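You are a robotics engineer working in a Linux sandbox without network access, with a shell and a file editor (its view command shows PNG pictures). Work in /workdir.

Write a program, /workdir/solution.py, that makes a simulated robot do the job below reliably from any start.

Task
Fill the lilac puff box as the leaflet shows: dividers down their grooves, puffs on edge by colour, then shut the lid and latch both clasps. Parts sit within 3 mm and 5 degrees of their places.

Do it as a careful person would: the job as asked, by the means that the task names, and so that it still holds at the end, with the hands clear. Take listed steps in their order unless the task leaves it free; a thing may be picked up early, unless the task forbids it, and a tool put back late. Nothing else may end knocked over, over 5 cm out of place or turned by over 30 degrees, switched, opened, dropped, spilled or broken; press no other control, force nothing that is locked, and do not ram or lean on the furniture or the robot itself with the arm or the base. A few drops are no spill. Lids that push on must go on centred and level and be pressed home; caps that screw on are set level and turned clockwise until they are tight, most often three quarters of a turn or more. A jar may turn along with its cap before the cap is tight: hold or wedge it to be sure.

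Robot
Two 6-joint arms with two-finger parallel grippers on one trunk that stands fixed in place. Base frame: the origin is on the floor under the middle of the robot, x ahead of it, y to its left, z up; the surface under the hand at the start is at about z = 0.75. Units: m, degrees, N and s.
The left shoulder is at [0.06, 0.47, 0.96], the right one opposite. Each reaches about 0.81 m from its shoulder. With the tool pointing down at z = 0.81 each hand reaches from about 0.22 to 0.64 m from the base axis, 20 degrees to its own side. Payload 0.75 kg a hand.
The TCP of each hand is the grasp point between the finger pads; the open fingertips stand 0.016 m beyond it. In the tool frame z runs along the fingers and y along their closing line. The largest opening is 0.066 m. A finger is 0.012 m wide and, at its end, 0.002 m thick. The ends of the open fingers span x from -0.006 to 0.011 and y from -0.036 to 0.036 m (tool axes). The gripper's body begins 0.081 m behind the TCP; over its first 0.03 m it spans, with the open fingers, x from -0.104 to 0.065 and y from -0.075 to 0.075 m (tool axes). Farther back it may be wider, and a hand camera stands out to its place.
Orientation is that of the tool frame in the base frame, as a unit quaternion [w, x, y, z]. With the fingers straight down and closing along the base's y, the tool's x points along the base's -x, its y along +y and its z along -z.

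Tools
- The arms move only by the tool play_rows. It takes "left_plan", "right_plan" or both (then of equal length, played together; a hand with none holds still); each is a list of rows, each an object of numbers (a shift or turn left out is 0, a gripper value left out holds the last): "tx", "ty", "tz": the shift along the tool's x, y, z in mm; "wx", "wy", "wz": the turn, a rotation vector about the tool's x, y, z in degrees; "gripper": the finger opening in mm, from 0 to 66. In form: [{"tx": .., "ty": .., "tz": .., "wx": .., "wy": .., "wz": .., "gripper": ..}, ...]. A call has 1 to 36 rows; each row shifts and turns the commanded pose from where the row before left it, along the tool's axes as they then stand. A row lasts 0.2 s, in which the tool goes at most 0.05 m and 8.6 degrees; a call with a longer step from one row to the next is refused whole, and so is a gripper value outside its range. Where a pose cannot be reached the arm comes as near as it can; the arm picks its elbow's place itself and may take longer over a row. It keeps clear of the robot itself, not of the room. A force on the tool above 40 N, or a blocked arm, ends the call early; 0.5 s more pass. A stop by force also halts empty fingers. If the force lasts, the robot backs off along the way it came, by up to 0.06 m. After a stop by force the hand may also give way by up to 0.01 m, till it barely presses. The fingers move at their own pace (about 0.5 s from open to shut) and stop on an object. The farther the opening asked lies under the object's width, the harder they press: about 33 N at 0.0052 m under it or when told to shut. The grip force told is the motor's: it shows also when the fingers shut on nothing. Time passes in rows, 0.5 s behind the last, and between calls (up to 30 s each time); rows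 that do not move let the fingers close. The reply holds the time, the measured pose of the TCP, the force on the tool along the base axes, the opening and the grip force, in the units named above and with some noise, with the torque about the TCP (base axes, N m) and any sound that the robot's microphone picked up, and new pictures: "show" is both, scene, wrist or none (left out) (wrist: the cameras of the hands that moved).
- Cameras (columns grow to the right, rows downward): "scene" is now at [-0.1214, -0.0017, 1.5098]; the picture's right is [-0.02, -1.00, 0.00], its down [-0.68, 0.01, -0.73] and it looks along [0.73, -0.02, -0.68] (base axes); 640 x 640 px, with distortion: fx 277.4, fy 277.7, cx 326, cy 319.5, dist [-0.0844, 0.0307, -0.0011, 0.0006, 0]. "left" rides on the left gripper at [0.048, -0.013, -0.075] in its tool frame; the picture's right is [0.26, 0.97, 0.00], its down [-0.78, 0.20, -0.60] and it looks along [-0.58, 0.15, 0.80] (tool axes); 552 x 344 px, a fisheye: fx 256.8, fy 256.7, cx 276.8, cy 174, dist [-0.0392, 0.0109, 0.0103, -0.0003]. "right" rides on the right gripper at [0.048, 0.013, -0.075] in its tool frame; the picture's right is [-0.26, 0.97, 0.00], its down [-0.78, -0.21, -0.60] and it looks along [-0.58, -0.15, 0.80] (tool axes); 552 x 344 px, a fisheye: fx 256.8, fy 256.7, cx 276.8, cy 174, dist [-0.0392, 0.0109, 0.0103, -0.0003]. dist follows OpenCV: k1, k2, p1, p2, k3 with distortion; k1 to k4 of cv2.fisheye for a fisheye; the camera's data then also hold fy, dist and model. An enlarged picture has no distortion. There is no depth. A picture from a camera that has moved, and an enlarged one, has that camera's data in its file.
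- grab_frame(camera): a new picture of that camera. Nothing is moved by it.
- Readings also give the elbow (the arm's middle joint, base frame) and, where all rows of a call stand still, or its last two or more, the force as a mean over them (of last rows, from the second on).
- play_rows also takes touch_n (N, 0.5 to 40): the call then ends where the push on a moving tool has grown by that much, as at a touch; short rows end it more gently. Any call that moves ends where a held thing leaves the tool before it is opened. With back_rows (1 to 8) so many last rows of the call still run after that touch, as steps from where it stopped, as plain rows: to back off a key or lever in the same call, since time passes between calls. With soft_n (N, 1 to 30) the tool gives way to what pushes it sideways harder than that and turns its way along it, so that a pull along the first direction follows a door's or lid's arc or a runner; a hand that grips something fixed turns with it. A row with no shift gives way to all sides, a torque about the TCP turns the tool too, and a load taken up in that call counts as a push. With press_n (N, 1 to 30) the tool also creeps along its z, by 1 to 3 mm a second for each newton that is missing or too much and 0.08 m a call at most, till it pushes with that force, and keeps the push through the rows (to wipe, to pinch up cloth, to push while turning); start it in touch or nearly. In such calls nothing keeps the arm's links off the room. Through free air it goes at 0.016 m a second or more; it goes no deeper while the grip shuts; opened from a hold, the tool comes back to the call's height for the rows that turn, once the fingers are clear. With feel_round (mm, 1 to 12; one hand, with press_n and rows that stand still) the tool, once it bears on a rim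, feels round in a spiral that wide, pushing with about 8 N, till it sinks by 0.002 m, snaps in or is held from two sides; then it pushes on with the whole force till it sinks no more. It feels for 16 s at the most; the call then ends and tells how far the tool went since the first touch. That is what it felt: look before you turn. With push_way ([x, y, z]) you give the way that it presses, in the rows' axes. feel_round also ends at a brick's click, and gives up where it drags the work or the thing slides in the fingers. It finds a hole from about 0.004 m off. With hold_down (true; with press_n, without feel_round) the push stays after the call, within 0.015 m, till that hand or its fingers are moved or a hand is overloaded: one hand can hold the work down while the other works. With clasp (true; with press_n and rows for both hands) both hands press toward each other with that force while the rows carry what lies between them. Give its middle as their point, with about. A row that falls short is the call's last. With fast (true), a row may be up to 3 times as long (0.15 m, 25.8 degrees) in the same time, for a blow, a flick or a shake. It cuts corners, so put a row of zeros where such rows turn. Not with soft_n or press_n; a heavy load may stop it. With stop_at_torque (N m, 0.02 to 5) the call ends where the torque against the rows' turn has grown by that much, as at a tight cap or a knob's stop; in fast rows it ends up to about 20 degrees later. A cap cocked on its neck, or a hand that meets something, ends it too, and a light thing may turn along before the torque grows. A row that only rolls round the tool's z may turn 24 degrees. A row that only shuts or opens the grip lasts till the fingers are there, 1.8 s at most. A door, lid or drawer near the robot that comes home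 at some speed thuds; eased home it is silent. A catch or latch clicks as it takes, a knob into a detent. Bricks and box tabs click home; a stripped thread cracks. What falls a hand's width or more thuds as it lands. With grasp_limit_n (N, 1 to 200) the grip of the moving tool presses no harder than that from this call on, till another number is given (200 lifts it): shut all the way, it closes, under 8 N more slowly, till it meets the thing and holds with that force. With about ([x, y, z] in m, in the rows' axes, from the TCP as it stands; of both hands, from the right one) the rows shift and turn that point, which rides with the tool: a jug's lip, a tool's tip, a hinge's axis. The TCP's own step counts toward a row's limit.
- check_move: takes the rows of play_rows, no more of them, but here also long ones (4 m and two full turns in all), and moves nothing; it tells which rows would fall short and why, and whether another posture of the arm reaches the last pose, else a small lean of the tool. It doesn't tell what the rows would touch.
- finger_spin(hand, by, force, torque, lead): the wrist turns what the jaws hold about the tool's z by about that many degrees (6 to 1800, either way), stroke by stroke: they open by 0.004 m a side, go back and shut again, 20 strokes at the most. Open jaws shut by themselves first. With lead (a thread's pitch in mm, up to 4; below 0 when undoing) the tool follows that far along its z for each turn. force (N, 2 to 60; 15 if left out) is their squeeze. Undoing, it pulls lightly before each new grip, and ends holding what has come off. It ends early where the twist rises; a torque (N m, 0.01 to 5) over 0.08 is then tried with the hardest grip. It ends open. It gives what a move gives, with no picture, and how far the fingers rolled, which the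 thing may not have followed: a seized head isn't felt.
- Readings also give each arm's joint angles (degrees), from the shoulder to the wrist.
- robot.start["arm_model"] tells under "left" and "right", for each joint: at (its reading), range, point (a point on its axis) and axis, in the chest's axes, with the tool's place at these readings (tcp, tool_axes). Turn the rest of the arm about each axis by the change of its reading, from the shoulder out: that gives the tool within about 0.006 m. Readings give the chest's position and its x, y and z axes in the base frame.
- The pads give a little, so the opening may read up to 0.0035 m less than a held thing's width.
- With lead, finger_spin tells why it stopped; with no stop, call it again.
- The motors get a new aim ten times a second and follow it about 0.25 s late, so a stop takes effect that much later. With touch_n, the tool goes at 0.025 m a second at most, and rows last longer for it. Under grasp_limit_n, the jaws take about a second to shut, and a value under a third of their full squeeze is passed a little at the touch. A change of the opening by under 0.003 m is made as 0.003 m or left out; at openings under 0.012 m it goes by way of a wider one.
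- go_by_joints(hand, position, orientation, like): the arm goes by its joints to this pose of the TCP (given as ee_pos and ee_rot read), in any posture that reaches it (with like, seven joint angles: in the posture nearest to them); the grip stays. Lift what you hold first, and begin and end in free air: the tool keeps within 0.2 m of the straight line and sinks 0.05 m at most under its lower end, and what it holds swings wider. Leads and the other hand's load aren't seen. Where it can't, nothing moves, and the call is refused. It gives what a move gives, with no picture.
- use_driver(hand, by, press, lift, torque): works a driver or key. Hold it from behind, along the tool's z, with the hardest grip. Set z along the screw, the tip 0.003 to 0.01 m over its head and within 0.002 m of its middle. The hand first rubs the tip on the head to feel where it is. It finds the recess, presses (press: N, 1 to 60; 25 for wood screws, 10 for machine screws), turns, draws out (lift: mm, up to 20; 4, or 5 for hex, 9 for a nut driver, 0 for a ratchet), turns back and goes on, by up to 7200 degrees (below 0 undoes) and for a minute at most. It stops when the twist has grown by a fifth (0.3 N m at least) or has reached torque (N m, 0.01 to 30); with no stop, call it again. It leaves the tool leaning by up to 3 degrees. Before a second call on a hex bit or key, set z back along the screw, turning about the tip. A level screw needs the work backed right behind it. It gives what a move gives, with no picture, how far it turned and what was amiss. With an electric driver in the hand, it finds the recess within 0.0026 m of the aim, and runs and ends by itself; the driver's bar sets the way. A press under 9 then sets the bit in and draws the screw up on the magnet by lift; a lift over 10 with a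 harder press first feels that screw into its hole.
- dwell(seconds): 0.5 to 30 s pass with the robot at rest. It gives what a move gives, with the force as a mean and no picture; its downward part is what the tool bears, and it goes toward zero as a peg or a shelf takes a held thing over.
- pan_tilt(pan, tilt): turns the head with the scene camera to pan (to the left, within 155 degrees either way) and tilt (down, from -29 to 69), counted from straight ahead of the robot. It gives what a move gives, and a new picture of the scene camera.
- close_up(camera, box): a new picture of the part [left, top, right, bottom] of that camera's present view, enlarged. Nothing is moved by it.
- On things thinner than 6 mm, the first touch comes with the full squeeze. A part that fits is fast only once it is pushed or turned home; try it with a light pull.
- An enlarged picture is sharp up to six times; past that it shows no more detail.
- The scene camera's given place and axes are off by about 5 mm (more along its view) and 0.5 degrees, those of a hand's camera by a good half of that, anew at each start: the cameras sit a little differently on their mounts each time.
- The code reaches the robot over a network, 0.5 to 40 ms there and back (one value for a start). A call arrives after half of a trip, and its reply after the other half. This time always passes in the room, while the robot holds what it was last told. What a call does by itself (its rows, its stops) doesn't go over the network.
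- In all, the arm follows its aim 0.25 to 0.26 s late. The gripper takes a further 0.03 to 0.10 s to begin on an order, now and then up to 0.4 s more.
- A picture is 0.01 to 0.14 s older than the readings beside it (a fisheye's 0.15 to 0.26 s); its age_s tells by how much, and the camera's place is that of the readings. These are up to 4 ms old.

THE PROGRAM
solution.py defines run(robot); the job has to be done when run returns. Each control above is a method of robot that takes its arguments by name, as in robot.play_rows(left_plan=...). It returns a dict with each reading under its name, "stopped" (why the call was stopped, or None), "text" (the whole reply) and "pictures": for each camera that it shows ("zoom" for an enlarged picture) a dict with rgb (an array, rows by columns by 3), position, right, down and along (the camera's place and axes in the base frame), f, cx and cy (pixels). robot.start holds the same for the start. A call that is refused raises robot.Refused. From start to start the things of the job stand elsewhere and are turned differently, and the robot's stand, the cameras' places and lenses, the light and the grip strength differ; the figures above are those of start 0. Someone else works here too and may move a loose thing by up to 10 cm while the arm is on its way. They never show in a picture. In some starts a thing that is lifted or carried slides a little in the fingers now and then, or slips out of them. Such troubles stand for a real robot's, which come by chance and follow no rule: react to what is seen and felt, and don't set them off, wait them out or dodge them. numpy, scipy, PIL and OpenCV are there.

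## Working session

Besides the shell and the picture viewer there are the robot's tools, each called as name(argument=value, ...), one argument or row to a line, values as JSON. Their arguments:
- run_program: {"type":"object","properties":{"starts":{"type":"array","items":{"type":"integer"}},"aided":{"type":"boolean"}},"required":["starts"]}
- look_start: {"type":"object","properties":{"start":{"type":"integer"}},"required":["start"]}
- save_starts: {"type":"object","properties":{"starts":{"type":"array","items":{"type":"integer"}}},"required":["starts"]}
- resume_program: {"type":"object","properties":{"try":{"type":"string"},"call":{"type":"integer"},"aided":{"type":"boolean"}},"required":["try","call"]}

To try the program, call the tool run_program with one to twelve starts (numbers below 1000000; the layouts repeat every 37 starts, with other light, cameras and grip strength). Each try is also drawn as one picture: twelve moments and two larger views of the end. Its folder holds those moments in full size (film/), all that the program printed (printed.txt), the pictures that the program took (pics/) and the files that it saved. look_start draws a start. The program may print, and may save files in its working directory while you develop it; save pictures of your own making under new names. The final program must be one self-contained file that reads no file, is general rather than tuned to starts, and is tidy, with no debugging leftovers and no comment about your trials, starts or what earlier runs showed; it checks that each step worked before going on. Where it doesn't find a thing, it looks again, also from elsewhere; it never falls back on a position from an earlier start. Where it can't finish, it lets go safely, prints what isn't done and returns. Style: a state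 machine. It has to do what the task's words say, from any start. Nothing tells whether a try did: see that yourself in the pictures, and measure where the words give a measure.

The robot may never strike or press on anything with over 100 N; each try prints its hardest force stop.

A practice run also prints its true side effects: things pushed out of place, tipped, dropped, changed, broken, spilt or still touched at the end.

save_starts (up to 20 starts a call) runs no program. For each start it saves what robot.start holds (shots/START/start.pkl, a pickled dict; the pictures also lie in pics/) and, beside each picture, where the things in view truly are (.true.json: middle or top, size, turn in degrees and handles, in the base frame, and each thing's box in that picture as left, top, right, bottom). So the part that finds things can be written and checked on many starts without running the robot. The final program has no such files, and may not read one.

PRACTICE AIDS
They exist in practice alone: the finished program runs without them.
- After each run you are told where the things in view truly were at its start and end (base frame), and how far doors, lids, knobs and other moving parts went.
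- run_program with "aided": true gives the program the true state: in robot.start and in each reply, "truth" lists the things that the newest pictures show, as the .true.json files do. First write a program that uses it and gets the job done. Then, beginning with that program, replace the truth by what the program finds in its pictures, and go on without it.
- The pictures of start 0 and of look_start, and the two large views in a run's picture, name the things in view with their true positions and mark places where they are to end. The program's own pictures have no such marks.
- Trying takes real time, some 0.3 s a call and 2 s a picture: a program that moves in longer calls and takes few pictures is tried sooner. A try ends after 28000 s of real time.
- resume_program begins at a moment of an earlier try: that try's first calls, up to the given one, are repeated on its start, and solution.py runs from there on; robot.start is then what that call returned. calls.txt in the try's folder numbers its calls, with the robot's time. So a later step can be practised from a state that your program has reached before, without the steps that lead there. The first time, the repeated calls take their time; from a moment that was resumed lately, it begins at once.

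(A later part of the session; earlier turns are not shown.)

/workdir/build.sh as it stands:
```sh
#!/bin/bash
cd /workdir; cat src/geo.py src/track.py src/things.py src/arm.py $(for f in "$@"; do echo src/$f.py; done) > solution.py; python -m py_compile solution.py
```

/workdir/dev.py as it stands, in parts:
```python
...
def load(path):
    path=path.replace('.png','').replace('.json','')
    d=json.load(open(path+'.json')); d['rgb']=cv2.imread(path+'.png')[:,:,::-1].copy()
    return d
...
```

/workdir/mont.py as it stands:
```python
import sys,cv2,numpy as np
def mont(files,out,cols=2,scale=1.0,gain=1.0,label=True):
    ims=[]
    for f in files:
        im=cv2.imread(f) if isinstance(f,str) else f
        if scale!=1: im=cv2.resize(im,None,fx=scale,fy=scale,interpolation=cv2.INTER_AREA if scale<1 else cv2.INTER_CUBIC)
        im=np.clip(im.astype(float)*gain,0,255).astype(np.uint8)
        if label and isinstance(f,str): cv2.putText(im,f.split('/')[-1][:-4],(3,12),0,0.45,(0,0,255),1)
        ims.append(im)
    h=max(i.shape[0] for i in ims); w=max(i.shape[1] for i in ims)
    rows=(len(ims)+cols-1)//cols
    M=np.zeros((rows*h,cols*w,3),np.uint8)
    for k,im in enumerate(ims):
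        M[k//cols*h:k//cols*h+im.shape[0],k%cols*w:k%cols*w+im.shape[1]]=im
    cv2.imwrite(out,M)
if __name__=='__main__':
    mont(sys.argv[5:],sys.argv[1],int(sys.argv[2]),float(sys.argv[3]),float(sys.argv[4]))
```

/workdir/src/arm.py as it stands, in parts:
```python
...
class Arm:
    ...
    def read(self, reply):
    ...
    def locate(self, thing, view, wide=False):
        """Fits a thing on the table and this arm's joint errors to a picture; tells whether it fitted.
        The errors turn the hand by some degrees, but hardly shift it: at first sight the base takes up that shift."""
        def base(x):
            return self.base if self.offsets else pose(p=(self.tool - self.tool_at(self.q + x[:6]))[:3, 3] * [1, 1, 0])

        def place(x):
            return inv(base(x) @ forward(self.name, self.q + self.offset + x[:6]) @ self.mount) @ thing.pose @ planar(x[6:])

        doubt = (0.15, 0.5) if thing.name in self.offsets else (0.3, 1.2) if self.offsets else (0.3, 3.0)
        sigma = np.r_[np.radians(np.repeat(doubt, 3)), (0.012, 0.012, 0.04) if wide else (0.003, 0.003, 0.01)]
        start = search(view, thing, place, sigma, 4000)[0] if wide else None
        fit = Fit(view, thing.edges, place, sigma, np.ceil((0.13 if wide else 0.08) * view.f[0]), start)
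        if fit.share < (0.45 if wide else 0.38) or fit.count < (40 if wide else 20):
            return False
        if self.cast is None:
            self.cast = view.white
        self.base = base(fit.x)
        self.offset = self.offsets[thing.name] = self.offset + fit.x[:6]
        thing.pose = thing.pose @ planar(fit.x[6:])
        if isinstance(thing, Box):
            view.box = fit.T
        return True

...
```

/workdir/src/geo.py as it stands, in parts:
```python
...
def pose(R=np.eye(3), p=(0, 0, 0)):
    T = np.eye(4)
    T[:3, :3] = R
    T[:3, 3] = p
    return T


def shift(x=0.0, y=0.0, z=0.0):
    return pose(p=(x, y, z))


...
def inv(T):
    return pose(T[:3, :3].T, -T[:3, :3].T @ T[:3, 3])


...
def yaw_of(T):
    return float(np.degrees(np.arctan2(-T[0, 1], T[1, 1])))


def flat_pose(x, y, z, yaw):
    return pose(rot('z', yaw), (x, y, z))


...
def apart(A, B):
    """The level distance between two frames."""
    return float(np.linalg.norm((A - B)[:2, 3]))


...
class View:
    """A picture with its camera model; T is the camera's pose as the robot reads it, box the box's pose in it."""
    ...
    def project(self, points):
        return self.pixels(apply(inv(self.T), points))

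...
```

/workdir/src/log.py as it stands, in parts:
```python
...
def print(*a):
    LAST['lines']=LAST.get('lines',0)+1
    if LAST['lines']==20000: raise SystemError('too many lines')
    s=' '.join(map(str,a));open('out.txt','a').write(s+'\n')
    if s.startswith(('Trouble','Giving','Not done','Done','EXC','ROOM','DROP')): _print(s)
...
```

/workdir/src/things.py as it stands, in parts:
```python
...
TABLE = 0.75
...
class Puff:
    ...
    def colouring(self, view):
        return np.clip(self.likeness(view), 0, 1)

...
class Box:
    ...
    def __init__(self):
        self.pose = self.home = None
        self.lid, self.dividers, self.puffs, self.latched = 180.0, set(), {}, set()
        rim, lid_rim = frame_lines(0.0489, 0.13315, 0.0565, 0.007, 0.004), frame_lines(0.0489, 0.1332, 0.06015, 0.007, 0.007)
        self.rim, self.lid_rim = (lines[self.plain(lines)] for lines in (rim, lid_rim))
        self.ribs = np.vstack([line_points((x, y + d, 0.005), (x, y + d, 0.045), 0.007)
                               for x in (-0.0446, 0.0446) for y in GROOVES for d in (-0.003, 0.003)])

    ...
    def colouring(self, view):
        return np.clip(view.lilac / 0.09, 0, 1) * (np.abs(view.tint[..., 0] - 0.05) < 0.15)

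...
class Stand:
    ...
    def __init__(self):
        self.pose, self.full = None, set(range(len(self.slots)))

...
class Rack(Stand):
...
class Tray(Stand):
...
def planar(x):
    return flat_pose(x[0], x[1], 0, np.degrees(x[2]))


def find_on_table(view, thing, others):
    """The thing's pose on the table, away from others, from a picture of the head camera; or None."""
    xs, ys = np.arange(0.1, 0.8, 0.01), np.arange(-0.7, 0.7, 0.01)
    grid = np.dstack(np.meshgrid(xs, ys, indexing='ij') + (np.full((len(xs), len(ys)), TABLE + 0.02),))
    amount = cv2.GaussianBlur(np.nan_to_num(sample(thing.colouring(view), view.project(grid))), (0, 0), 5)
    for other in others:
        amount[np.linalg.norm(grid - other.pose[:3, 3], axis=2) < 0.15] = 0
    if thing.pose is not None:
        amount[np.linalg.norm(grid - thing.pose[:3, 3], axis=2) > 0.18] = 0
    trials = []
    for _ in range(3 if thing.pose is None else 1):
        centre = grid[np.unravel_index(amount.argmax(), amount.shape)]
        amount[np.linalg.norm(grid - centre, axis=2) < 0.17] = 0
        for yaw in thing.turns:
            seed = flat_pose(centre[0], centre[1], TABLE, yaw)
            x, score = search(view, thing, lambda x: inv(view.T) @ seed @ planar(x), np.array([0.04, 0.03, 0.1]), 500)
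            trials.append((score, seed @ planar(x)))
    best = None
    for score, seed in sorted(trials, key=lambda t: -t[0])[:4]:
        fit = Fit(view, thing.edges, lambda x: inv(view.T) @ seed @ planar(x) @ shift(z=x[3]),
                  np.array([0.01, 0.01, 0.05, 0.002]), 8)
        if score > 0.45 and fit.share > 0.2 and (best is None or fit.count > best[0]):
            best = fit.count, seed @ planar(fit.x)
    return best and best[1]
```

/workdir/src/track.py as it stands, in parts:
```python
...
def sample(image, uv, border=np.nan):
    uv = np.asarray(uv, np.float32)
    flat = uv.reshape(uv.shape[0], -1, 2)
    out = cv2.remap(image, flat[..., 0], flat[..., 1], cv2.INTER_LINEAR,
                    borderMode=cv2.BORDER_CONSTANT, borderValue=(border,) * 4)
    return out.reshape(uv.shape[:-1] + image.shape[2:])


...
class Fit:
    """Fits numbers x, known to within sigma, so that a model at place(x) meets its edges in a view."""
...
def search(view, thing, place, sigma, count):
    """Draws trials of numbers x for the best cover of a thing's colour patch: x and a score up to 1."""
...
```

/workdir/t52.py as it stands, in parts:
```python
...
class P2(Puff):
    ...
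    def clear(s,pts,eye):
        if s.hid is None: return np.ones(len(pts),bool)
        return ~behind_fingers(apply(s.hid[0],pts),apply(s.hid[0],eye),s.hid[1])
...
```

```bash
cd /workdir && python - <<'E'
s=open('src/things.py').read()
a=s.index('def find_on_table')
s=s[:a]+'''def find_on_table(view, thing, others):
    """The thing's pose on the table, away from others, from a picture of the head camera; or None.
    Once a hand's camera has seen the thing, it is sought only round that place."""
    xs, ys = np.arange(0.1, 0.8, 0.01), np.arange(-0.7, 0.7, 0.01)
    grid = np.dstack(np.meshgrid(xs, ys, indexing='ij') + (np.full((len(xs), len(ys)), TABLE + 0.02),))
    amount = cv2.GaussianBlur(np.nan_to_num(sample(thing.colouring(view), view.project(grid))), (0, 0), 5)
    for other in others:
        amount[np.linalg.norm(grid - other.pose[:3, 3], axis=2) < 0.2] = 0
    if thing.seen:
        amount[np.linalg.norm(grid - thing.pose[:3, 3], axis=2) > 0.18] = 0
    trials = []
    for _ in range(1 if thing.seen else 3):
        centre = grid[np.unravel_index(amount.argmax(), amount.shape)]
        amount[np.linalg.norm(grid - centre, axis=2) < 0.17] = 0
        for yaw in thing.turns:
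            seed = flat_pose(centre[0], centre[1], TABLE, yaw)
            x, score = search(view, thing, lambda x: inv(view.T) @ seed @ planar(x), np.array([0.04, 0.03, 0.1]), 500)
            if score > 0.45 and all(apart(seed @ planar(x), other.pose) > 0.15 for other in others):
                trials.append((score, seed @ planar(x)))
    best, most = None, 0.2
    for _, seed in sorted(trials, key=lambda t: -t[0])[:5]:
        fit = Fit(view, thing.edges, lambda x: inv(view.T) @ seed @ planar(x) @ shift(z=x[3]),
                  np.array([0.01, 0.01, 0.05, 0.002]), 8)
        if fit.share > most and fit.count >= 20:
            best, most = seed @ planar(fit.x), fit.share
    return best
'''
s=s.replace("""        self.pose = self.home = None
        self.lid,""","""        self.pose, self.home, self.seen = None, None, False
        self.lid,""")
s=s.replace("self.pose, self.full = None, set(range(len(self.slots)))","self.pose, self.seen, self.full = None, False, set(range(len(self.slots)))")
open('src/things.py','w').write(s)
s=open('src/arm.py').read()
s=s.replace("        thing.pose = thing.pose @ planar(fit.x[6:])\n","        thing.pose, thing.seen = thing.pose @ planar(fit.x[6:]), True\n")
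open('src/arm.py','w').write(s)
E
cat > t55.py <<'E'
from lib import *
import time,re
def truthposes(i):
    t=json.load(open(f'shots/{i}/pics/000_scene.true.json'))['things']
    b=[x for x in t if 'box' in x['name']][0];d=np.array([x['centre'] for x in t if x['name']=='divider']);p=np.array([x['centre'] for x in t if 'cushion' in x['name']])
    return dict(box=(np.array(b['centre'][:2]),b['yaw']+90),rack=(d.mean(0)[:2],[x['yaw'] for x in t if x['name']=='divider'][0]+90),tray=((p.min(0)+p.max(0))[:2]/2,[x['yaw'] for x in t if 'cushion' in x['name']][0]))
_F=Fit.__init__;FITS=[]
def _f(s,*a,**k): _F(s,*a,**k);FITS.append(s)
Fit.__init__=_f
def test(v,i,tag):
    tr=truthposes(i);things=[Tray(),Box(),Rack()];o=''
    for n,th in enumerate(things):
        FITS.clear();T=find_on_table(v,th,things[:n])
        if T is None: o+=' %s NONE'%th.name;th.pose=pose(p=(*tr[th.name][0],TABLE));continue
        th.pose=T;e=np.linalg.norm(T[:2,3]-tr[th.name][0])*1000;a=(yaw_of(T)-tr[th.name][1]+90)%180-90
        o+=' %s %2.0f %3.0f s%.2f%s'%(th.name[0],e,a,max(f.share for f in FITS),' BAD' if e>30 or abs(a)>6 else '')
    print(tag,o,flush=True)
if sys.argv[1]=='runs':
    seen=set()
    for f in sorted(glob.glob('runs/0[2-4]*/pics/005_zoom.json'))[::-1]:
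        st=int(re.search(r'start(\d+)',f)[1])
        if st in seen: continue
        d=load(f)
        if d['position'][2]<1.4: continue
        seen.add(st);test(View(d),st%37,st)
else:
    for i in range(37): test(View(load(f'shots/{i}/pics/000_scene.png')),i,i)
E
(python t55.py runs > v/a.txt 2>&1 &  python t55.py shots > v/b.txt 2>&1; wait); cat v/a.txt; cat v/b.txt
```

```text
122  t  1  -1 s0.74 b  8  -0 s0.57 r  9  -1 s0.84
121  t  7   0 s0.62 b  5   1 s0.45 r  3   0 s0.86
120  t  1   0 s0.69 b  5   1 s0.39 r  2   1 s0.84
119  t  3  -0 s0.61 b  7  -0 s0.50 r  8   0 s0.91
118  t  2   1 s0.78 b  2   1 s0.49 r  3   1 s0.94
117  t  7  -0 s0.77 b  6  -0 s0.38 r  8   0 s0.96
116  t  7   0 s0.66 b  7  -0 s0.50 r  9   0 s0.85
115  t  9   0 s0.71 b  3  -0 s0.49 r  5  -0 s0.94
114  t  5   1 s0.87 b 13   0 s0.37 r  8   1 s0.81
113  t  4   0 s0.69 b  3   0 s0.39 r  6   0 s0.88
112  t  9  -0 s0.66 b  8   0 s0.51 r 12  -0 s0.93
111  t  3  -0 s0.51 b  3  -1 s0.43 r  5  -0 s0.90
8  t  6  -0 s0.80 b  5  -0 s0.47 r  6   0 s0.94
7  t  9   0 s0.76 b  9   0 s0.43 r 10   1 s0.93
6  t  3  -0 s0.71 b  2  -0 s0.41 r  5  -0 s0.91
5  t  2   0 s0.69 b  3  -0 s0.41 r  0   0 s0.89
27  t  4   0 s0.80 b  9   1 s0.59 r  7   0 s0.89
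25  t  5  -1 s0.75 b  6   0 s0.47 r  6  -0 s0.76
2  t  9   0 s0.83 b 11   1 s0.57 r  7   1 s0.98
18  t  7   1 s0.88 b  5   1 s0.35 r 10   1 s0.83
14  t 18   0 s0.48 b 18  -0 s0.52 r 18   1 s0.91
13  t  6   1 s0.75 b  4   1 s0.49 r  9   0 s0.81
10  t  2   0 s0.74 b  1   1 s0.52 r  3   1 s0.84
1  t  5  -0 s0.72 b  4   0 s0.37 r  6  -0 s0.93
9  t 13   0 s0.67 b 16   1 s0.52 r 10   1 s0.80
3  t  8   1 s0.83 b 12   1 s0.48 r  8   1 s0.97
20  t  4  -1 s0.50 b  9   0 s0.41 r 10  -1 s0.76
17  t  5  -1 s0.61 b  5   1 s0.61 r  6  -0 s0.88
12  t 12  -0 s0.61 b 12  -0 s0.52 r  8  -1 s0.93
0  t  8  -0 s0.72 b  8  -0 s0.54 r  6   0 s0.93
26  t  3  -0 s0.70 b  9   0 s0.58 r  6  -0 s0.91
30  t  3  -1 s0.81 b  8  -0 s0.56 r  9  -0 s0.84
28  t  6  -0 s0.69 b 11   1 s0.51 r  9  -1 s0.81
35  t  4  -1 s0.78 b  7  -0 s0.54 r  7  -0 s0.87
0  t  8  -0 s0.56 b 11   1 s0.44 r  9  -0 s0.98
1  t  4  -0 s0.56 b  4   1 s0.36 r  8  -0 s0.87
2  t 10   0 s0.61 b 12   2 s0.36 r 10   1 s0.97
3  t  9   1 s0.48 b 14   1 s0.38 r 11   1 s0.84
4  t  7   0 s0.55 box NONE r 11   0 s0.90
5  t  2   0 s0.54 b  2  -1 s0.42 r  2   1 s0.79
6  t  4  -0 s0.51 b  2   0 s0.32 r  7  -0 s0.90
7  t  9   0 s0.54 b 11   0 s0.35 r 12   0 s0.83
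8  t  6  -0 s0.52 b  5   0 s0.32 r  6   0 s0.89
9  t 15   0 s0.51 b 19  -0 s0.25 r 12   1 s0.78
10  t  3   1 s0.57 box NONE r  4   1 s0.93
11  t  3  -0 s0.51 b 10   1 s0.29 r  6   0 s0.77
12  t 13  -0 s0.61 box NONE r 10  -0 s0.87
13  t 10   1 s0.47 b  6   0 s0.39 r 15   0 s0.94
14  t 16   0 s0.47 box NONE r 21   0 s0.80
15  t  6   0 s0.41 b  4  -0 s0.25 r  2   1 s0.78
16  t  4  -0 s0.53 box NONE r 11  -0 s0.81
17  t  7  -0 s0.55 b 12   0 s0.33 r  9  -0 s0.83
18  t  6   1 s0.49 b  4   2 s0.26 r 10   1 s0.75
19  t  9   0 s0.51 box NONE r 11   1 s0.80
20  t  4  -0 s0.52 box NONE r 14  -1 s0.78
21  t 14  -1 s0.46 box NONE r 26  -1 s0.92
22  t  4  -1 s0.71 b  3   1 s0.42 r  5  -1 s0.86
23  t  8   1 s0.51 box NONE r  9   0 s0.88
24  t 10   1 s0.54 b 10   1 s0.35 r 12   1 s0.90
25  t  5  -0 s0.48 box NONE r  7  -0 s0.76
26  t  5  -0 s0.54 box NONE r 12  -0 s0.88
27  t  4   0 s0.51 b  4   1 s0.29 r  8   0 s0.85
28  t  7  -0 s0.53 box NONE r 10  -1 s0.81
29  t 15  -0 s0.43 b  7  -2 s0.34 r  8   0 s0.85
30  t  6   0 s0.45 b 13   0 s0.33 r 11  -0 s0.89
31  t 11   0 s0.64 box NONE r 13  -0 s0.83
32  t  7   0 s0.41 box NONE r 13  -1 s0.82
33  t  7  -1 s0.50 box NONE r  7   0 s0.75
34  t  3   0 s0.52 box NONE r  7   1 s0.84
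35  t  5  -1 s0.58 b  6   0 s0.41 r  9  -0 s0.83
36  t 11   1 s0.38 b  9   2 s0.33 r 13   1 s0.90
```

```bash
cd /workdir && ./build.sh job log; grep -l "is not where it was" runs/03[3-9]*/out.txt runs/04*/out.txt
```

```text
runs/035_start10/out.txt
runs/035_start2/out.txt
runs/036_start17/out.txt
runs/036_start20/out.txt
runs/037_start3/out.txt
```

run_program(
  starts=[4,11,15,16,19,21,22,23,24,29,31,32],
  aided=true,
)

```text
start 4: the program ran to its end; ended at 927 s after 647 calls; force stops 0; side effects: none; picture: runs/042_start4/film.png
truly, at the start (base frame, m): lilac puff box middle [0.348, 0.102, 0.779], turned -99.0 degrees; divider middle [0.296, 0.505, 0.785], turned -59.0 degrees; divider middle [0.315, 0.473, 0.785], turned -59.0 degrees; divider middle [0.335, 0.44, 0.785], turned -59.0 degrees; divider middle [0.355, 0.408, 0.785], turned -59.0 degrees; divider middle [0.374, 0.375, 0.785], turned -59.0 degrees; brown cushion puff middle [0.346, -0.131, 0.785], turned 21.0 degrees; brown cushion puff middle [0.477, -0.247, 0.785], turned 21.0 degrees; purple cushion puff middle [0.309, -0.257, 0.785], turned 21.0 degrees; purple cushion puff middle [0.439, -0.151, 0.785], turned 21.0 degrees; pink cushion puff middle [0.403, -0.277, 0.785], turned 21.0 degrees; pink cushion puff middle [0.271, -0.16, 0.785], turned 21.0 degrees; yellow cushion puff middle [0.365, -0.18, 0.785], turned 21.0 degrees; yellow cushion puff middle [0.458, -0.199, 0.785], turned 21.0 degrees; green cushion puff middle [0.29, -0.209, 0.785], turned 21.0 degrees; green cushion puff middle [0.384, -0.228, 0.785], turned 21.0 degrees
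truly, at the end (base frame, m): lilac puff box middle [0.355, 0.096, 0.779], turned -103.0 degrees; divider middle [0.376, 0.18, 0.781], turned -103.0 degrees; divider middle [0.367, 0.137, 0.781], turned -103.0 degrees; divider middle [0.357, 0.095, 0.781], turned -103.0 degrees; divider middle [0.348, 0.052, 0.781], turned -103.0 degrees; divider middle [0.338, 0.01, 0.781], turned -103.0 degrees; brown cushion puff middle [0.379, 0.194, 0.781], turned -13.0 degrees; brown cushion puff middle [0.382, 0.21, 0.781], turned -13.0 degrees; purple cushion puff middle [0.37, 0.151, 0.781], turned -13.0 degrees; purple cushion puff middle [0.373, 0.168, 0.781], turned -13.0 degrees; pink cushion puff middle [0.364, 0.125, 0.781], turned -13.0 degrees; pink cushion puff middle [0.36, 0.107, 0.781], turned -13.0 degrees; yellow cushion puff middle [0.35, 0.064, 0.781], turned -13.0 degrees; yellow cushion puff middle [0.354, 0.084, 0.781], turned -13.0 degrees; green cushion puff middle [0.343, 0.039, 0.781], turned -13.0 degrees; green cushion puff middle [0.339, 0.022, 0.781], turned -13.0 degrees
Done: the box is filled, shut and latched.
Done score: n 15 worst P9 1.8 P6 1.7 P8 1.6 yaw 0

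start 11: the program ran to its end; ended at 984 s after 706 calls; force stops 0; side effects: none; picture: runs/042_start11/film.png
truly, at the start (base frame, m): lilac puff box middle [0.359, 0.068, 0.779], turned -71.0 degrees; divider middle [0.425, 0.429, 0.785], turned -95.0 degrees; divider middle [0.422, 0.391, 0.785], turned -95.0 degrees; divider middle [0.418, 0.354, 0.785], turned -95.0 degrees; divider middle [0.414, 0.316, 0.785], turned -95.0 degrees; divider middle [0.411, 0.278, 0.785], turned -95.0 degrees; brown cushion puff middle [0.325, -0.193, 0.785], turned 13.0 degrees; brown cushion puff middle [0.437, -0.327, 0.785], turned 13.0 degrees; purple cushion puff middle [0.27, -0.312, 0.785], turned 13.0 degrees; purple cushion puff middle [0.414, -0.226, 0.785], turned 13.0 degrees; pink cushion puff middle [0.359, -0.345, 0.785], turned 13.0 degrees; pink cushion puff middle [0.247, -0.21, 0.785], turned 13.0 degrees; yellow cushion puff middle [0.336, -0.243, 0.785], turned 13.0 degrees; yellow cushion puff middle [0.426, -0.277, 0.785], turned 13.0 degrees; green cushion puff middle [0.258, -0.261, 0.785], turned 13.0 degrees; green cushion puff middle [0.348, -0.294, 0.785], turned 13.0 degrees
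truly, at the end (base frame, m): lilac puff box middle [0.365, 0.082, 0.779], turned -65.0 degrees; divider middle [0.329, 0.162, 0.781], turned -65.0 degrees; divider middle [0.348, 0.123, 0.781], turned -65.0 degrees; divider middle [0.366, 0.084, 0.781], turned -65.0 degrees; divider middle [0.385, 0.043, 0.781], turned -65.0 degrees; divider middle [0.404, 0.005, 0.781], turned -65.0 degrees; brown cushion puff middle [0.323, 0.175, 0.781], turned 25.0 degrees; brown cushion puff middle [0.315, 0.19, 0.781], turned 25.0 degrees; purple cushion puff middle [0.342, 0.136, 0.781], turned 25.0 degrees; purple cushion puff middle [0.334, 0.153, 0.781], turned 25.0 degrees; pink cushion puff middle [0.362, 0.095, 0.781], turned 26.0 degrees; pink cushion puff middle [0.354, 0.111, 0.781], turned 25.0 degrees; yellow cushion puff middle [0.372, 0.071, 0.781], turned 26.0 degrees; yellow cushion puff middle [0.38, 0.057, 0.781], turned 25.0 degrees; green cushion puff middle [0.39, 0.032, 0.781], turned 25.0 degrees; green cushion puff middle [0.399, 0.015, 0.781], turned 26.0 degrees
Done: the box is filled, shut and latched.
Done score: n 15 worst P2 2.3 P7 1.7 D4 1.4 yaw 1

start 15: the program ran to its end; ended at 1183 s after 809 calls; force stops 0; side effects: none; picture: runs/042_start15/film.png
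truly, at the start (base frame, m): lilac puff box middle [0.363, 0.079, 0.779], turned -102.0 degrees; divider middle [0.335, 0.459, 0.785], turned -75.0 degrees; divider middle [0.345, 0.422, 0.785], turned -75.0 degrees; divider middle [0.356, 0.386, 0.785], turned -75.0 degrees; divider middle [0.366, 0.349, 0.785], turned -75.0 degrees; divider middle [0.376, 0.312, 0.785], turned -75.0 degrees; brown cushion puff middle [0.355, -0.173, 0.785], turned -10.0 degrees; brown cushion puff middle [0.406, -0.341, 0.785], turned -10.0 degrees; purple cushion puff middle [0.258, -0.261, 0.785], turned -10.0 degrees; purple cushion puff middle [0.425, -0.239, 0.785], turned -10.0 degrees; pink cushion puff middle [0.327, -0.327, 0.785], turned -10.0 degrees; pink cushion puff middle [0.276, -0.159, 0.785], turned -10.0 degrees; yellow cushion puff middle [0.346, -0.224, 0.785], turned -10.0 degrees; yellow cushion puff middle [0.415, -0.29, 0.785], turned -10.0 degrees; green cushion puff middle [0.267, -0.21, 0.785], turned -10.0 degrees; green cushion puff middle [0.337, -0.275, 0.785], turned -10.0 degrees
truly, at the end (base frame, m): lilac puff box middle [0.376, 0.073, 0.779], turned -108.0 degrees; divider middle [0.405, 0.155, 0.781], turned -108.0 degrees; divider middle [0.391, 0.113, 0.781], turned -108.0 degrees; divider middle [0.378, 0.071, 0.781], turned -108.0 degrees; divider middle [0.365, 0.03, 0.781], turned -108.0 degrees; divider middle [0.351, -0.012, 0.781], turned -108.0 degrees; brown cushion puff middle [0.409, 0.168, 0.781], turned -19.0 degrees; brown cushion puff middle [0.416, 0.184, 0.781], turned -18.0 degrees; purple cushion puff middle [0.395, 0.126, 0.781], turned -18.0 degrees; purple cushion puff middle [0.401, 0.144, 0.781], turned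 -18.0 degrees; pink cushion puff middle [0.388, 0.102, 0.781], turned -18.0 degrees; pink cushion puff middle [0.383, 0.085, 0.781], turned -18.0 degrees; yellow cushion puff middle [0.368, 0.043, 0.781], turned -18.0 degrees; yellow cushion puff middle [0.374, 0.059, 0.781], turned -18.0 degrees; green cushion puff middle [0.36, 0.017, 0.781], turned -18.0 degrees; green cushion puff middle [0.355, 0.001, 0.781], turned -17.0 degrees
Trouble: the blue puff has left the fingers
Trouble: the blue puff leaves the fingers no room
Done: the box is filled, shut and latched.
Done score: n 15 worst P0 2.0 P5 1.1 P4 1.0 yaw 1

start 16: the program ran to its end; ended at 1091 s after 765 calls; force stops 0; side effects: none; picture: runs/042_start16/film.png
truly, at the start (base frame, m): lilac puff box middle [0.409, 0.064, 0.779], turned -99.0 degrees; divider middle [0.398, 0.468, 0.785], turned -77.0 degrees; divider middle [0.407, 0.431, 0.785], turned -77.0 degrees; divider middle [0.416, 0.394, 0.785], turned -77.0 degrees; divider middle [0.424, 0.357, 0.785], turned -77.0 degrees; divider middle [0.433, 0.32, 0.785], turned -77.0 degrees; brown cushion puff middle [0.41, -0.191, 0.785], turned -3.0 degrees; brown cushion puff middle [0.482, -0.351, 0.785], turned -3.0 degrees; purple cushion puff middle [0.325, -0.291, 0.785], turned -3.0 degrees; purple cushion puff middle [0.488, -0.248, 0.785], turned -3.0 degrees; pink cushion puff middle [0.402, -0.347, 0.785], turned -3.0 degrees; pink cushion puff middle [0.331, -0.187, 0.785], turned -3.0 degrees; yellow cushion puff middle [0.408, -0.243, 0.785], turned -3.0 degrees; yellow cushion puff middle [0.485, -0.3, 0.785], turned -3.0 degrees; green cushion puff middle [0.328, -0.239, 0.785], turned -3.0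 degrees; green cushion puff middle [0.405, -0.295, 0.785], turned -3.0 degrees
truly, at the end (base frame, m): lilac puff box middle [0.408, 0.051, 0.779], turned -105.0 degrees; divider middle [0.433, 0.135, 0.781], turned -105.0 degrees; divider middle [0.422, 0.092, 0.781], turned -105.0 degrees; divider middle [0.41, 0.05, 0.781], turned -105.0 degrees; divider middle [0.399, 0.008, 0.781], turned -105.0 degrees; divider middle [0.388, -0.034, 0.781], turned -105.0 degrees; brown cushion puff middle [0.437, 0.147, 0.781], turned -15.0 degrees; brown cushion puff middle [0.441, 0.164, 0.781], turned -15.0 degrees; purple cushion puff middle [0.424, 0.106, 0.781], turned -15.0 degrees; purple cushion puff middle [0.429, 0.123, 0.781], turned -15.0 degrees; pink cushion puff middle [0.419, 0.081, 0.781], turned -15.0 degrees; pink cushion puff middle [0.414, 0.063, 0.781], turned -15.0 degrees; yellow cushion puff middle [0.402, 0.02, 0.781], turned -15.0 degrees; yellow cushion puff middle [0.408, 0.037, 0.781], turned -15.0 degrees; green cushion puff middle [0.395, -0.006, 0.781], turned -15.0 degrees; green cushion puff middle [0.39, -0.022, 0.781], turned -15.0 degrees
Done: the box is filled, shut and latched.
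Done score: n 15 worst P6 1.4 P1 1.3 P4 1.3 yaw 0

start 19: the program ran to its end; ended at 1052 s after 731 calls; force stops 0; side effects: none; picture: runs/042_start19/film.png
truly, at the start (base frame, m): lilac puff box middle [0.369, 0.115, 0.779], turned -96.0 degrees; divider middle [0.436, 0.503, 0.785], turned -82.0 degrees; divider middle [0.442, 0.465, 0.785], turned -82.0 degrees; divider middle [0.447, 0.427, 0.785], turned -82.0 degrees; divider middle [0.453, 0.39, 0.785], turned -82.0 degrees; divider middle [0.458, 0.352, 0.785], turned -82.0 degrees; brown cushion puff middle [0.426, -0.136, 0.785], turned -15.0 degrees; brown cushion puff middle [0.461, -0.308, 0.785], turned -15.0 degrees; purple cushion puff middle [0.321, -0.215, 0.785], turned -15.0 degrees; purple cushion puff middle [0.489, -0.208, 0.785], turned -15.0 degrees; pink cushion puff middle [0.384, -0.287, 0.785], turned -15.0 degrees; pink cushion puff middle [0.349, -0.115, 0.785], turned -15.0 degrees; yellow cushion puff middle [0.412, -0.186, 0.785], turned -15.0 degrees; yellow cushion puff middle [0.475, -0.258, 0.785], turned -15.0 degrees; green cushion puff middle [0.335, -0.165, 0.785], turned -15.0 degrees; green cushion puff middle [0.398, -0.236, 0.785], turned -15.0 degrees
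truly, at the end (base frame, m): lilac puff box middle [0.374, 0.097, 0.779], turned -100.0 degrees; divider middle [0.392, 0.183, 0.781], turned -100.0 degrees; divider middle [0.384, 0.139, 0.781], turned -100.0 degrees; divider middle [0.377, 0.096, 0.781], turned -100.0 degrees; divider middle [0.368, 0.053, 0.781], turned -100.0 degrees; divider middle [0.361, 0.011, 0.781], turned -101.0 degrees; brown cushion puff middle [0.394, 0.195, 0.781], turned -11.0 degrees; brown cushion puff middle [0.398, 0.212, 0.781], turned -12.0 degrees; purple cushion puff middle [0.385, 0.153, 0.781], turned -10.0 degrees; purple cushion puff middle [0.389, 0.17, 0.781], turned -11.0 degrees; pink cushion puff middle [0.382, 0.127, 0.781], turned -10.0 degrees; pink cushion puff middle [0.38, 0.109, 0.781], turned -11.0 degrees; yellow cushion puff middle [0.371, 0.065, 0.781], turned -11.0 degrees; yellow cushion puff middle [0.374, 0.083, 0.781], turned -11.0 degrees; green cushion puff middle [0.365, 0.039, 0.781], turned -12.0 degrees; green cushion puff middle [0.362, 0.022, 0.781], turned -10.0 degrees
Done: the box is filled, shut and latched.
Done score: n 15 worst P8 1.6 P5 1.6 P0 1.6 yaw 2

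start 21: the program ran to its end; ended at 1185 s after 831 calls; force stops 1, the hardest at 45 N; side effects: none; picture: runs/042_start21/film.png
truly, at the start (base frame, m): lilac puff box middle [0.389, 0.175, 0.779], turned -94.0 degrees; divider middle [0.43, 0.539, 0.785], turned -85.0 degrees; divider middle [0.434, 0.501, 0.785], turned -85.0 degrees; divider middle [0.437, 0.463, 0.785], turned -85.0 degrees; divider middle [0.44, 0.425, 0.785], turned -85.0 degrees; divider middle [0.443, 0.387, 0.785], turned -85.0 degrees; brown cushion puff middle [0.344, -0.087, 0.785], turned 25.0 degrees; brown cushion puff middle [0.482, -0.196, 0.785], turned 25.0 degrees; purple cushion puff middle [0.315, -0.215, 0.785], turned 25.0 degrees; purple cushion puff middle [0.438, -0.101, 0.785], turned 25.0 degrees; pink cushion puff middle [0.409, -0.229, 0.785], turned 25.0 degrees; pink cushion puff middle [0.271, -0.121, 0.785], turned 25.0 degrees; yellow cushion puff middle [0.366, -0.135, 0.785], turned 25.0 degrees; yellow cushion puff middle [0.46, -0.149, 0.785], turned 25.0 degrees; green cushion puff middle [0.293, -0.168, 0.785], turned 25.0 degrees; green cushion puff middle [0.387, -0.182, 0.785], turned 25.0 degrees
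truly, at the end (base frame, m): lilac puff box middle [0.394, 0.155, 0.779], turned -97.0 degrees; divider middle [0.407, 0.241, 0.781], turned -97.0 degrees; divider middle [0.401, 0.198, 0.781], turned -97.0 degrees; divider middle [0.396, 0.154, 0.781], turned -97.0 degrees; divider middle [0.39, 0.111, 0.781], turned -97.0 degrees; divider middle [0.385, 0.067, 0.781], turned -97.0 degrees; brown cushion puff middle [0.408, 0.254, 0.781], turned -8.0 degrees; brown cushion puff middle [0.413, 0.271, 0.781], turned -8.0 degrees; purple cushion puff middle [0.404, 0.211, 0.781], turned -7.0 degrees; purple cushion puff middle [0.407, 0.228, 0.781], turned -8.0 degrees; pink cushion puff middle [0.401, 0.185, 0.781], turned -7.0 degrees; pink cushion puff middle [0.4, 0.167, 0.781], turned -7.0 degrees; yellow cushion puff middle [0.393, 0.123, 0.781], turned -9.0 degrees; yellow cushion puff middle [0.394, 0.141, 0.781], turned -7.0 degrees; green cushion puff middle [0.387, 0.078, 0.781], turned -8.0 degrees; green cushion puff middle [0.389, 0.096, 0.781], turned -8.0 degrees
Trouble: the left arm was stopped: stopped in row 9 (left hand): the force on the tool passed its limit at 45 N (the readings are from after the stop); the commanded pose is now the measured one
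Done: the box is filled, shut and latched.
Done score: n 15 worst P0 2.5 P5 2.4 P9 2.3 yaw 2

start 22: the program ran to its end; ended at 950 s after 650 calls; force stops 0; side effects: none; picture: runs/042_start22/film.png
truly, at the start (base frame, m): lilac puff box middle [0.354, 0.113, 0.779], turned -80.0 degrees; divider middle [0.476, 0.48, 0.785], turned -127.0 degrees; divider middle [0.452, 0.45, 0.785], turned -127.0 degrees; divider middle [0.429, 0.419, 0.785], turned -127.0 degrees; divider middle [0.406, 0.389, 0.785], turned -127.0 degrees; divider middle [0.383, 0.359, 0.785], turned -127.0 degrees; brown cushion puff middle [0.383, -0.114, 0.785], turned -18.0 degrees; brown cushion puff middle [0.409, -0.287, 0.785], turned -18.0 degrees; purple cushion puff middle [0.274, -0.187, 0.785], turned -18.0 degrees; purple cushion puff middle [0.442, -0.188, 0.785], turned -18.0 degrees; pink cushion puff middle [0.333, -0.262, 0.785], turned -18.0 degrees; pink cushion puff middle [0.307, -0.088, 0.785], turned -18.0 degrees; yellow cushion puff middle [0.366, -0.163, 0.785], turned -18.0 degrees; yellow cushion puff middle [0.426, -0.238, 0.785], turned -18.0 degrees; green cushion puff middle [0.29, -0.138, 0.785], turned -18.0 degrees; green cushion puff middle [0.35, -0.212, 0.785], turned -18.0 degrees
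truly, at the end (base frame, m): lilac puff box middle [0.357, 0.125, 0.779], turned -73.0 degrees; divider middle [0.334, 0.21, 0.781], turned -73.0 degrees; divider middle [0.347, 0.168, 0.781], turned -73.0 degrees; divider middle [0.359, 0.125, 0.781], turned -73.0 degrees; divider middle [0.372, 0.084, 0.781], turned -73.0 degrees; divider middle [0.385, 0.042, 0.781], turned -73.0 degrees; brown cushion puff middle [0.33, 0.222, 0.781], turned 17.0 degrees; brown cushion puff middle [0.324, 0.238, 0.781], turned 17.0 degrees; purple cushion puff middle [0.342, 0.181, 0.781], turned 17.0 degrees; purple cushion puff middle [0.337, 0.197, 0.781], turned 17.0 degrees; pink cushion puff middle [0.351, 0.154, 0.781], turned 17.0 degrees; pink cushion puff middle [0.356, 0.137, 0.781], turned 17.0 degrees; yellow cushion puff middle [0.37, 0.096, 0.781], turned 17.0 degrees; yellow cushion puff middle [0.364, 0.113, 0.781], turned 17.0 degrees; green cushion puff middle [0.377, 0.07, 0.781], turned 17.0 degrees; green cushion puff middle [0.381, 0.054, 0.781], turned 17.0 degrees
Done: the box is filled, shut and latched.
Done score: n 15 worst P7 2.0 P8 1.6 P0 1.6 yaw 0

start 23: the program ran to its end; ended at 406 s after 188 calls; force stops 0; side effects: none; picture: runs/042_start23/film.png
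truly, at the start (base frame, m): lilac puff box middle [0.431, 0.037, 0.779], turned -105.0 degrees; divider middle [0.437, 0.448, 0.785], turned -96.0 degrees; divider middle [0.433, 0.41, 0.785], turned -96.0 degrees; divider middle [0.429, 0.372, 0.785], turned -96.0 degrees; divider middle [0.426, 0.334, 0.785], turned -96.0 degrees; divider middle [0.422, 0.297, 0.785], turned -96.0 degrees; brown cushion puff middle [0.409, -0.173, 0.785], turned 3.0 degrees; brown cushion puff middle [0.498, -0.324, 0.785], turned 3.0 degrees; purple cushion puff middle [0.335, -0.281, 0.785], turned 3.0 degrees; purple cushion puff middle [0.492, -0.22, 0.785], turned 3.0 degrees; pink cushion puff middle [0.418, -0.329, 0.785], turned 3.0 degrees; pink cushion puff middle [0.329, -0.177, 0.785], turned 3.0 degrees; yellow cushion puff middle [0.412, -0.225, 0.785], turned 3.0 degrees; yellow cushion puff middle [0.495, -0.272, 0.785], turned 3.0 degrees; green cushion puff middle [0.332, -0.229, 0.785], turned 3.0 degrees; green cushion puff middle [0.415, -0.277, 0.785], turned 3.0 degrees
truly, at the end (base frame, m): lilac puff box middle [0.431, 0.037, 0.779], turned -105.0 degrees; divider middle [0.437, 0.448, 0.785], turned -96.0 degrees; divider middle [0.433, 0.41, 0.785], turned -96.0 degrees; divider middle [0.429, 0.372, 0.785], turned -96.0 degrees; divider middle [0.426, 0.334, 0.785], turned -96.0 degrees; divider middle [0.422, 0.297, 0.785], turned -96.0 degrees; brown cushion puff middle [0.409, -0.173, 0.785], turned 3.0 degrees; brown cushion puff middle [0.498, -0.324, 0.785], turned 3.0 degrees; purple cushion puff middle [0.335, -0.281, 0.785], turned 3.0 degrees; purple cushion puff middle [0.492, -0.22, 0.785], turned 3.0 degrees; pink cushion puff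 middle [0.418, -0.329, 0.785], turned 3.0 degrees; pink cushion puff middle [0.329, -0.177, 0.785], turned 3.0 degrees; yellow cushion puff middle [0.412, -0.225, 0.785], turned 3.0 degrees; yellow cushion puff middle [0.495, -0.272, 0.785], turned 3.0 degrees; green cushion puff middle [0.332, -0.229, 0.785], turned 3.0 degrees; green cushion puff middle [0.415, -0.277, 0.785], turned 3.0 degrees
Trouble: the box does not show from above
Trouble: the box does not show from above
Trouble: the box does not show from above
Trouble: the box does not show from above
Trouble: the box does not show from above
Trouble: the box does not show from above
Trouble: the box does not show from above
Trouble: the box does not show from above
Trouble: the box does not show from above
Trouble: the box does not show from above
Trouble: the box does not show from above
Trouble: the box does not show from above
Trouble: the box does not show from above
Trouble: the box does not show from above
Trouble: the box does not show from above
Trouble: the box does not show from above
Trouble: the box does not show from above
Trouble: the box does not show from above
Trouble: the box does not show from above
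Trouble: the box does not show from above
Trouble: the box does not show from above
Trouble: the box does not show from above
Trouble: the box does not show from above
Trouble: the box does not show from above
Trouble: the box does not show from above
Trouble: the box does not show from above
Not done: 5 dividers to set in, 12 puffs to set in place, 1 lid to shut, 2 clasps to latch
Done score: n 15 worst P1 459.9 P3 389.4 P5 378.7 yaw 18

start 24: the program ran to its end; ended at 984 s after 706 calls; force stops 0; side effects: none; picture: runs/042_start24/film.png
truly, at the start (base frame, m): lilac puff box middle [0.373, 0.09, 0.779], turned -79.0 degrees; divider middle [0.384, 0.438, 0.785], turned -90.0 degrees; divider middle [0.384, 0.4, 0.785], turned -90.0 degrees; divider middle [0.384, 0.362, 0.785], turned -90.0 degrees; divider middle [0.385, 0.324, 0.785], turned -90.0 degrees; divider middle [0.385, 0.286, 0.785], turned -90.0 degrees; brown cushion puff middle [0.419, -0.157, 0.785], turned -15.0 degrees; brown cushion puff middle [0.457, -0.329, 0.785], turned -15.0 degrees; purple cushion puff middle [0.315, -0.237, 0.785], turned -15.0 degrees; purple cushion puff middle [0.483, -0.228, 0.785], turned -15.0 degrees; pink cushion puff middle [0.379, -0.308, 0.785], turned -15.0 degrees; pink cushion puff middle [0.342, -0.137, 0.785], turned -15.0 degrees; yellow cushion puff middle [0.406, -0.208, 0.785], turned -15.0 degrees; yellow cushion puff middle [0.47, -0.279, 0.785], turned -15.0 degrees; green cushion puff middle [0.329, -0.187, 0.785], turned -15.0 degrees; green cushion puff middle [0.393, -0.258, 0.785], turned -15.0 degrees
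truly, at the end (base frame, m): lilac puff box middle [0.379, 0.104, 0.779], turned -74.0 degrees; divider middle [0.356, 0.189, 0.781], turned -74.0 degrees; divider middle [0.369, 0.147, 0.781], turned -74.0 degrees; divider middle [0.381, 0.105, 0.781], turned -74.0 degrees; divider middle [0.393, 0.063, 0.781], turned -74.0 degrees; divider middle [0.405, 0.021, 0.781], turned -74.0 degrees; brown cushion puff middle [0.352, 0.201, 0.781], turned 16.0 degrees; brown cushion puff middle [0.348, 0.219, 0.781], turned 16.0 degrees; purple cushion puff middle [0.364, 0.161, 0.781], turned 16.0 degrees; purple cushion puff middle [0.359, 0.177, 0.781], turned 16.0 degrees; pink cushion puff middle [0.374, 0.135, 0.781], turned 16.0 degrees; pink cushion puff middle [0.376, 0.118, 0.781], turned 16.0 degrees; yellow cushion puff middle [0.391, 0.075, 0.781], turned 16.0 degrees; yellow cushion puff middle [0.383, 0.091, 0.781], turned 16.0 degrees; green cushion puff middle [0.398, 0.052, 0.781], turned 17.0 degrees; green cushion puff middle [0.401, 0.033, 0.781], turned 16.0 degrees
Done: the box is filled, shut and latched.
Done score: n 15 worst P8 2.4 P6 2.0 P4 1.8 yaw 1

start 29: the program ran to its end; ended at 1167 s after 805 calls; force stops 0; side effects: none; picture: runs/042_start29/film.png
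truly, at the start (base frame, m): lilac puff box middle [0.394, 0.126, 0.779], turned -63.0 degrees; divider middle [0.374, 0.487, 0.785], turned -96.0 degrees; divider middle [0.37, 0.449, 0.785], turned -96.0 degrees; divider middle [0.366, 0.411, 0.785], turned -96.0 degrees; divider middle [0.362, 0.373, 0.785], turned -96.0 degrees; divider middle [0.359, 0.336, 0.785], turned -96.0 degrees; brown cushion puff middle [0.375, -0.105, 0.785], turned -15.0 degrees; brown cushion puff middle [0.412, -0.277, 0.785], turned -15.0 degrees; purple cushion puff middle [0.271, -0.185, 0.785], turned -15.0 degrees; purple cushion puff middle [0.439, -0.176, 0.785], turned -15.0 degrees; pink cushion puff middle [0.334, -0.256, 0.785], turned -15.0 degrees; pink cushion puff middle [0.298, -0.084, 0.785], turned -15.0 degrees; yellow cushion puff middle [0.362, -0.155, 0.785], turned -15.0 degrees; yellow cushion puff middle [0.425, -0.227, 0.785], turned -15.0 degrees; green cushion puff middle [0.285, -0.134, 0.785], turned -15.0 degrees; green cushion puff middle [0.348, -0.206, 0.785], turned -15.0 degrees
truly, at the end (base frame, m): lilac puff box middle [0.387, 0.141, 0.779], turned -57.0 degrees; divider middle [0.342, 0.215, 0.781], turned -57.0 degrees; divider middle [0.366, 0.179, 0.781], turned -57.0 degrees; divider middle [0.39, 0.142, 0.781], turned -57.0 degrees; divider middle [0.413, 0.105, 0.781], turned -57.0 degrees; divider middle [0.437, 0.068, 0.781], turned -57.0 degrees; brown cushion puff middle [0.333, 0.224, 0.781], turned 33.0 degrees; brown cushion puff middle [0.325, 0.24, 0.781], turned 33.0 degrees; purple cushion puff middle [0.357, 0.189, 0.781], turned 33.0 degrees; purple cushion puff middle [0.347, 0.203, 0.781], turned 34.0 degrees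; pink cushion puff middle [0.373, 0.168, 0.781], turned 33.0 degrees; pink cushion puff middle [0.383, 0.153, 0.781], turned 33.0 degrees; yellow cushion puff middle [0.404, 0.116, 0.781], turned 33.0 degrees; yellow cushion puff middle [0.396, 0.131, 0.781], turned -147.0 degrees; green cushion puff middle [0.421, 0.093, 0.781], turned 33.0 degrees; green cushion puff middle [0.429, 0.079, 0.781], turned 33.0 degrees
Trouble: the yellow puff has left the fingers
Done: the box is filled, shut and latched.
Done score: n 15 worst P1 3.3 P2 2.4 P0 1.8 yaw 1

start 31: the program ran to its end; ended at 1060 s after 714 calls; force stops 0; side effects: none; picture: runs/042_start31/film.png
truly, at the start (base frame, m): lilac puff box middle [0.497, 0.131, 0.779], turned -95.0 degrees; divider middle [0.528, 0.554, 0.785], turned -97.0 degrees; divider middle [0.524, 0.516, 0.785], turned -97.0 degrees; divider middle [0.519, 0.478, 0.785], turned -97.0 degrees; divider middle [0.515, 0.441, 0.785], turned -97.0 degrees; divider middle [0.51, 0.403, 0.785], turned -97.0 degrees; brown cushion puff middle [0.474, -0.069, 0.785], turned 5.0 degrees; brown cushion puff middle [0.569, -0.217, 0.785], turned 5.0 degrees; purple cushion puff middle [0.404, -0.18, 0.785], turned 5.0 degrees; purple cushion puff middle [0.559, -0.113, 0.785], turned 5.0 degrees; pink cushion puff middle [0.489, -0.224, 0.785], turned 5.0 degrees; pink cushion puff middle [0.395, -0.076, 0.785], turned 5.0 degrees; yellow cushion puff middle [0.479, -0.121, 0.785], turned 5.0 degrees; yellow cushion puff middle [0.564, -0.165, 0.785], turned 5.0 degrees; green cushion puff middle [0.4, -0.128, 0.785], turned 5.0 degrees; green cushion puff middle [0.484, -0.172, 0.785], turned 5.0 degrees
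truly, at the end (base frame, m): lilac puff box middle [0.515, 0.106, 0.779], turned -96.0 degrees; divider middle [0.526, 0.193, 0.781], turned -96.0 degrees; divider middle [0.521, 0.15, 0.781], turned -96.0 degrees; divider middle [0.517, 0.106, 0.781], turned -96.0 degrees; divider middle [0.512, 0.063, 0.781], turned -96.0 degrees; divider middle [0.507, 0.019, 0.781], turned -96.0 degrees; brown cushion puff middle [0.527, 0.207, 0.781], turned -6.0 degrees; brown cushion puff middle [0.528, 0.223, 0.781], turned -7.0 degrees; purple cushion puff middle [0.523, 0.164, 0.781], turned -6.0 degrees; purple cushion puff middle [0.525, 0.18, 0.781], turned -6.0 degrees; pink cushion puff middle [0.52, 0.138, 0.781], turned -6.0 degrees; pink cushion puff middle [0.518, 0.12, 0.781], turned -6.0 degrees; yellow cushion puff middle [0.513, 0.075, 0.781], turned -7.0 degrees; yellow cushion puff middle [0.515, 0.094, 0.781], turned -6.0 degrees; green cushion puff middle [0.508, 0.031, 0.781], turned -7.0 degrees; green cushion puff middle [0.51, 0.049, 0.781], turned -6.0 degrees
Done: the box is filled, shut and latched.
Done score: n 15 worst P0 2.0 P4 1.4 P6 1.3 yaw 1

start 32: the program ran to its end; ended at 1069 s after 750 calls; force stops 0; side effects: none; picture: runs/042_start32/film.png
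truly, at the start (base frame, m): lilac puff box middle [0.327, 0.176, 0.779], turned -87.0 degrees; divider middle [0.359, 0.519, 0.785], turned -92.0 degrees; divider middle [0.357, 0.481, 0.785], turned -92.0 degrees; divider middle [0.356, 0.443, 0.785], turned -92.0 degrees; divider middle [0.354, 0.405, 0.785], turned -92.0 degrees; divider middle [0.352, 0.367, 0.785], turned -92.0 degrees; brown cushion puff middle [0.316, -0.058, 0.785], turned 10.0 degrees; brown cushion puff middle [0.422, -0.198, 0.785], turned 10.0 degrees; purple cushion puff middle [0.256, -0.174, 0.785], turned 10.0 degrees; purple cushion puff middle [0.404, -0.095, 0.785], turned 10.0 degrees; pink cushion puff middle [0.343, -0.212, 0.785], turned 10.0 degrees; pink cushion puff middle [0.238, -0.072, 0.785], turned 10.0 degrees; yellow cushion puff middle [0.325, -0.109, 0.785], turned 10.0 degrees; yellow cushion puff middle [0.413, -0.147, 0.785], turned 10.0 degrees; green cushion puff middle [0.247, -0.123, 0.785], turned 10.0 degrees; green cushion puff middle [0.334, -0.16, 0.785], turned 10.0 degrees
truly, at the end (base frame, m): lilac puff box middle [0.338, 0.166, 0.779], turned -91.0 degrees; divider middle [0.341, 0.254, 0.781], turned -91.0 degrees; divider middle [0.341, 0.21, 0.781], turned -91.0 degrees; divider middle [0.341, 0.166, 0.781], turned -91.0 degrees; divider middle [0.34, 0.122, 0.781], turned -91.0 degrees; divider middle [0.339, 0.078, 0.781], turned -91.0 degrees; brown cushion puff middle [0.341, 0.265, 0.781], turned -1.0 degrees; brown cushion puff middle [0.343, 0.284, 0.781], turned -1.0 degrees; purple cushion puff middle [0.34, 0.223, 0.781], turned -1.0 degrees; purple cushion puff middle [0.342, 0.239, 0.781], turned 0.0 degrees; pink cushion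 puff middle [0.342, 0.196, 0.781], turned -1.0 degrees; pink cushion puff middle [0.341, 0.179, 0.781], turned -1.0 degrees; yellow cushion puff middle [0.339, 0.134, 0.781], turned -1.0 degrees; yellow cushion puff middle [0.34, 0.153, 0.781], turned -1.0 degrees; green cushion puff middle [0.339, 0.09, 0.781], turned -3.0 degrees; green cushion puff middle [0.34, 0.107, 0.781], turned -2.0 degrees
Done: the box is filled, shut and latched.
Done score: n 15 worst P1 2.2 P2 2.0 P8 1.8 yaw 2
```

```bash
cd /workdir; head -30 runs/042_start23/out.txt; python mont.py v/a.png 2 1 1 runs/042_start23/s000.jpg runs/042_start23/d000.jpg
```

```text
STATE begin call 0 t 0 goal None
STATE survey call 0 t 0 goal None
  survey tray [ 420.5 -251.5  750. ] [0.  0.  3.4]
  survey box [441.   37.7 750. ] [  0.    0.  -15.5]
  survey rack [437.  373.8 750. ] [ 0.   0.  -5.7]
STATE fetch_divider call 4 t 9 goal None
  0 l box NO {'wide': True} s 0.00 n 0 moved [0. 0. 0.] tip [-10.1   6.5 219.7] [-0.1 -9.7 -0.1]
Trouble: the box does not show from above
STATE regroup call 6 t 16 goal None
STATE survey call 8 t 18 goal None
  survey tray [ 421.  -250.8  750. ] [0.  0.  3.4]
  survey box [442.  38. 750.] [  0.    0.  -15.5]
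  survey rack [438.1 374.7 750. ] [ 0.   0.  -5.8]
STATE fetch_divider call 11 t 24 goal None
  1 l box NO {'wide': True} s 0.00 n 0 moved [0. 0. 0.] tip [-10.5   4.9 211.7] [ 0.3 -9.4 -0.2]
Trouble: the box does not show from above
STATE regroup call 13 t 31 goal None
STATE survey call 15 t 34 goal None
  survey tray [ 420.1 -251.9  750. ] [0.  0.  3.4]
  survey box [440.8  37.1 750. ] [  0.    0.  -15.5]
  survey rack [436.1 373.  750. ] [ 0.   0.  -5.7]
STATE fetch_divider call 18 t 40 goal None
  2 l box NO {'wide': True} s 0.00 n 0 moved [0. 0. 0.] tip [-13.5   3.1 219. ] [ 0.3 -9.5 -0.2]
Trouble: the box does not show from above
STATE regroup call 20 t 47 goal None
STATE survey call 22 t 49 goal None
  survey tray [ 420.6 -251.4  750. ] [0.  0.  3.4]
  survey box [441.   37.7 750. ] [  0.    0.  -15.6]
  survey rack [437.1 373.9 750. ] [ 0.   0.  -5.8]
STATE fetch_divider call 25 t 55 goal None
```

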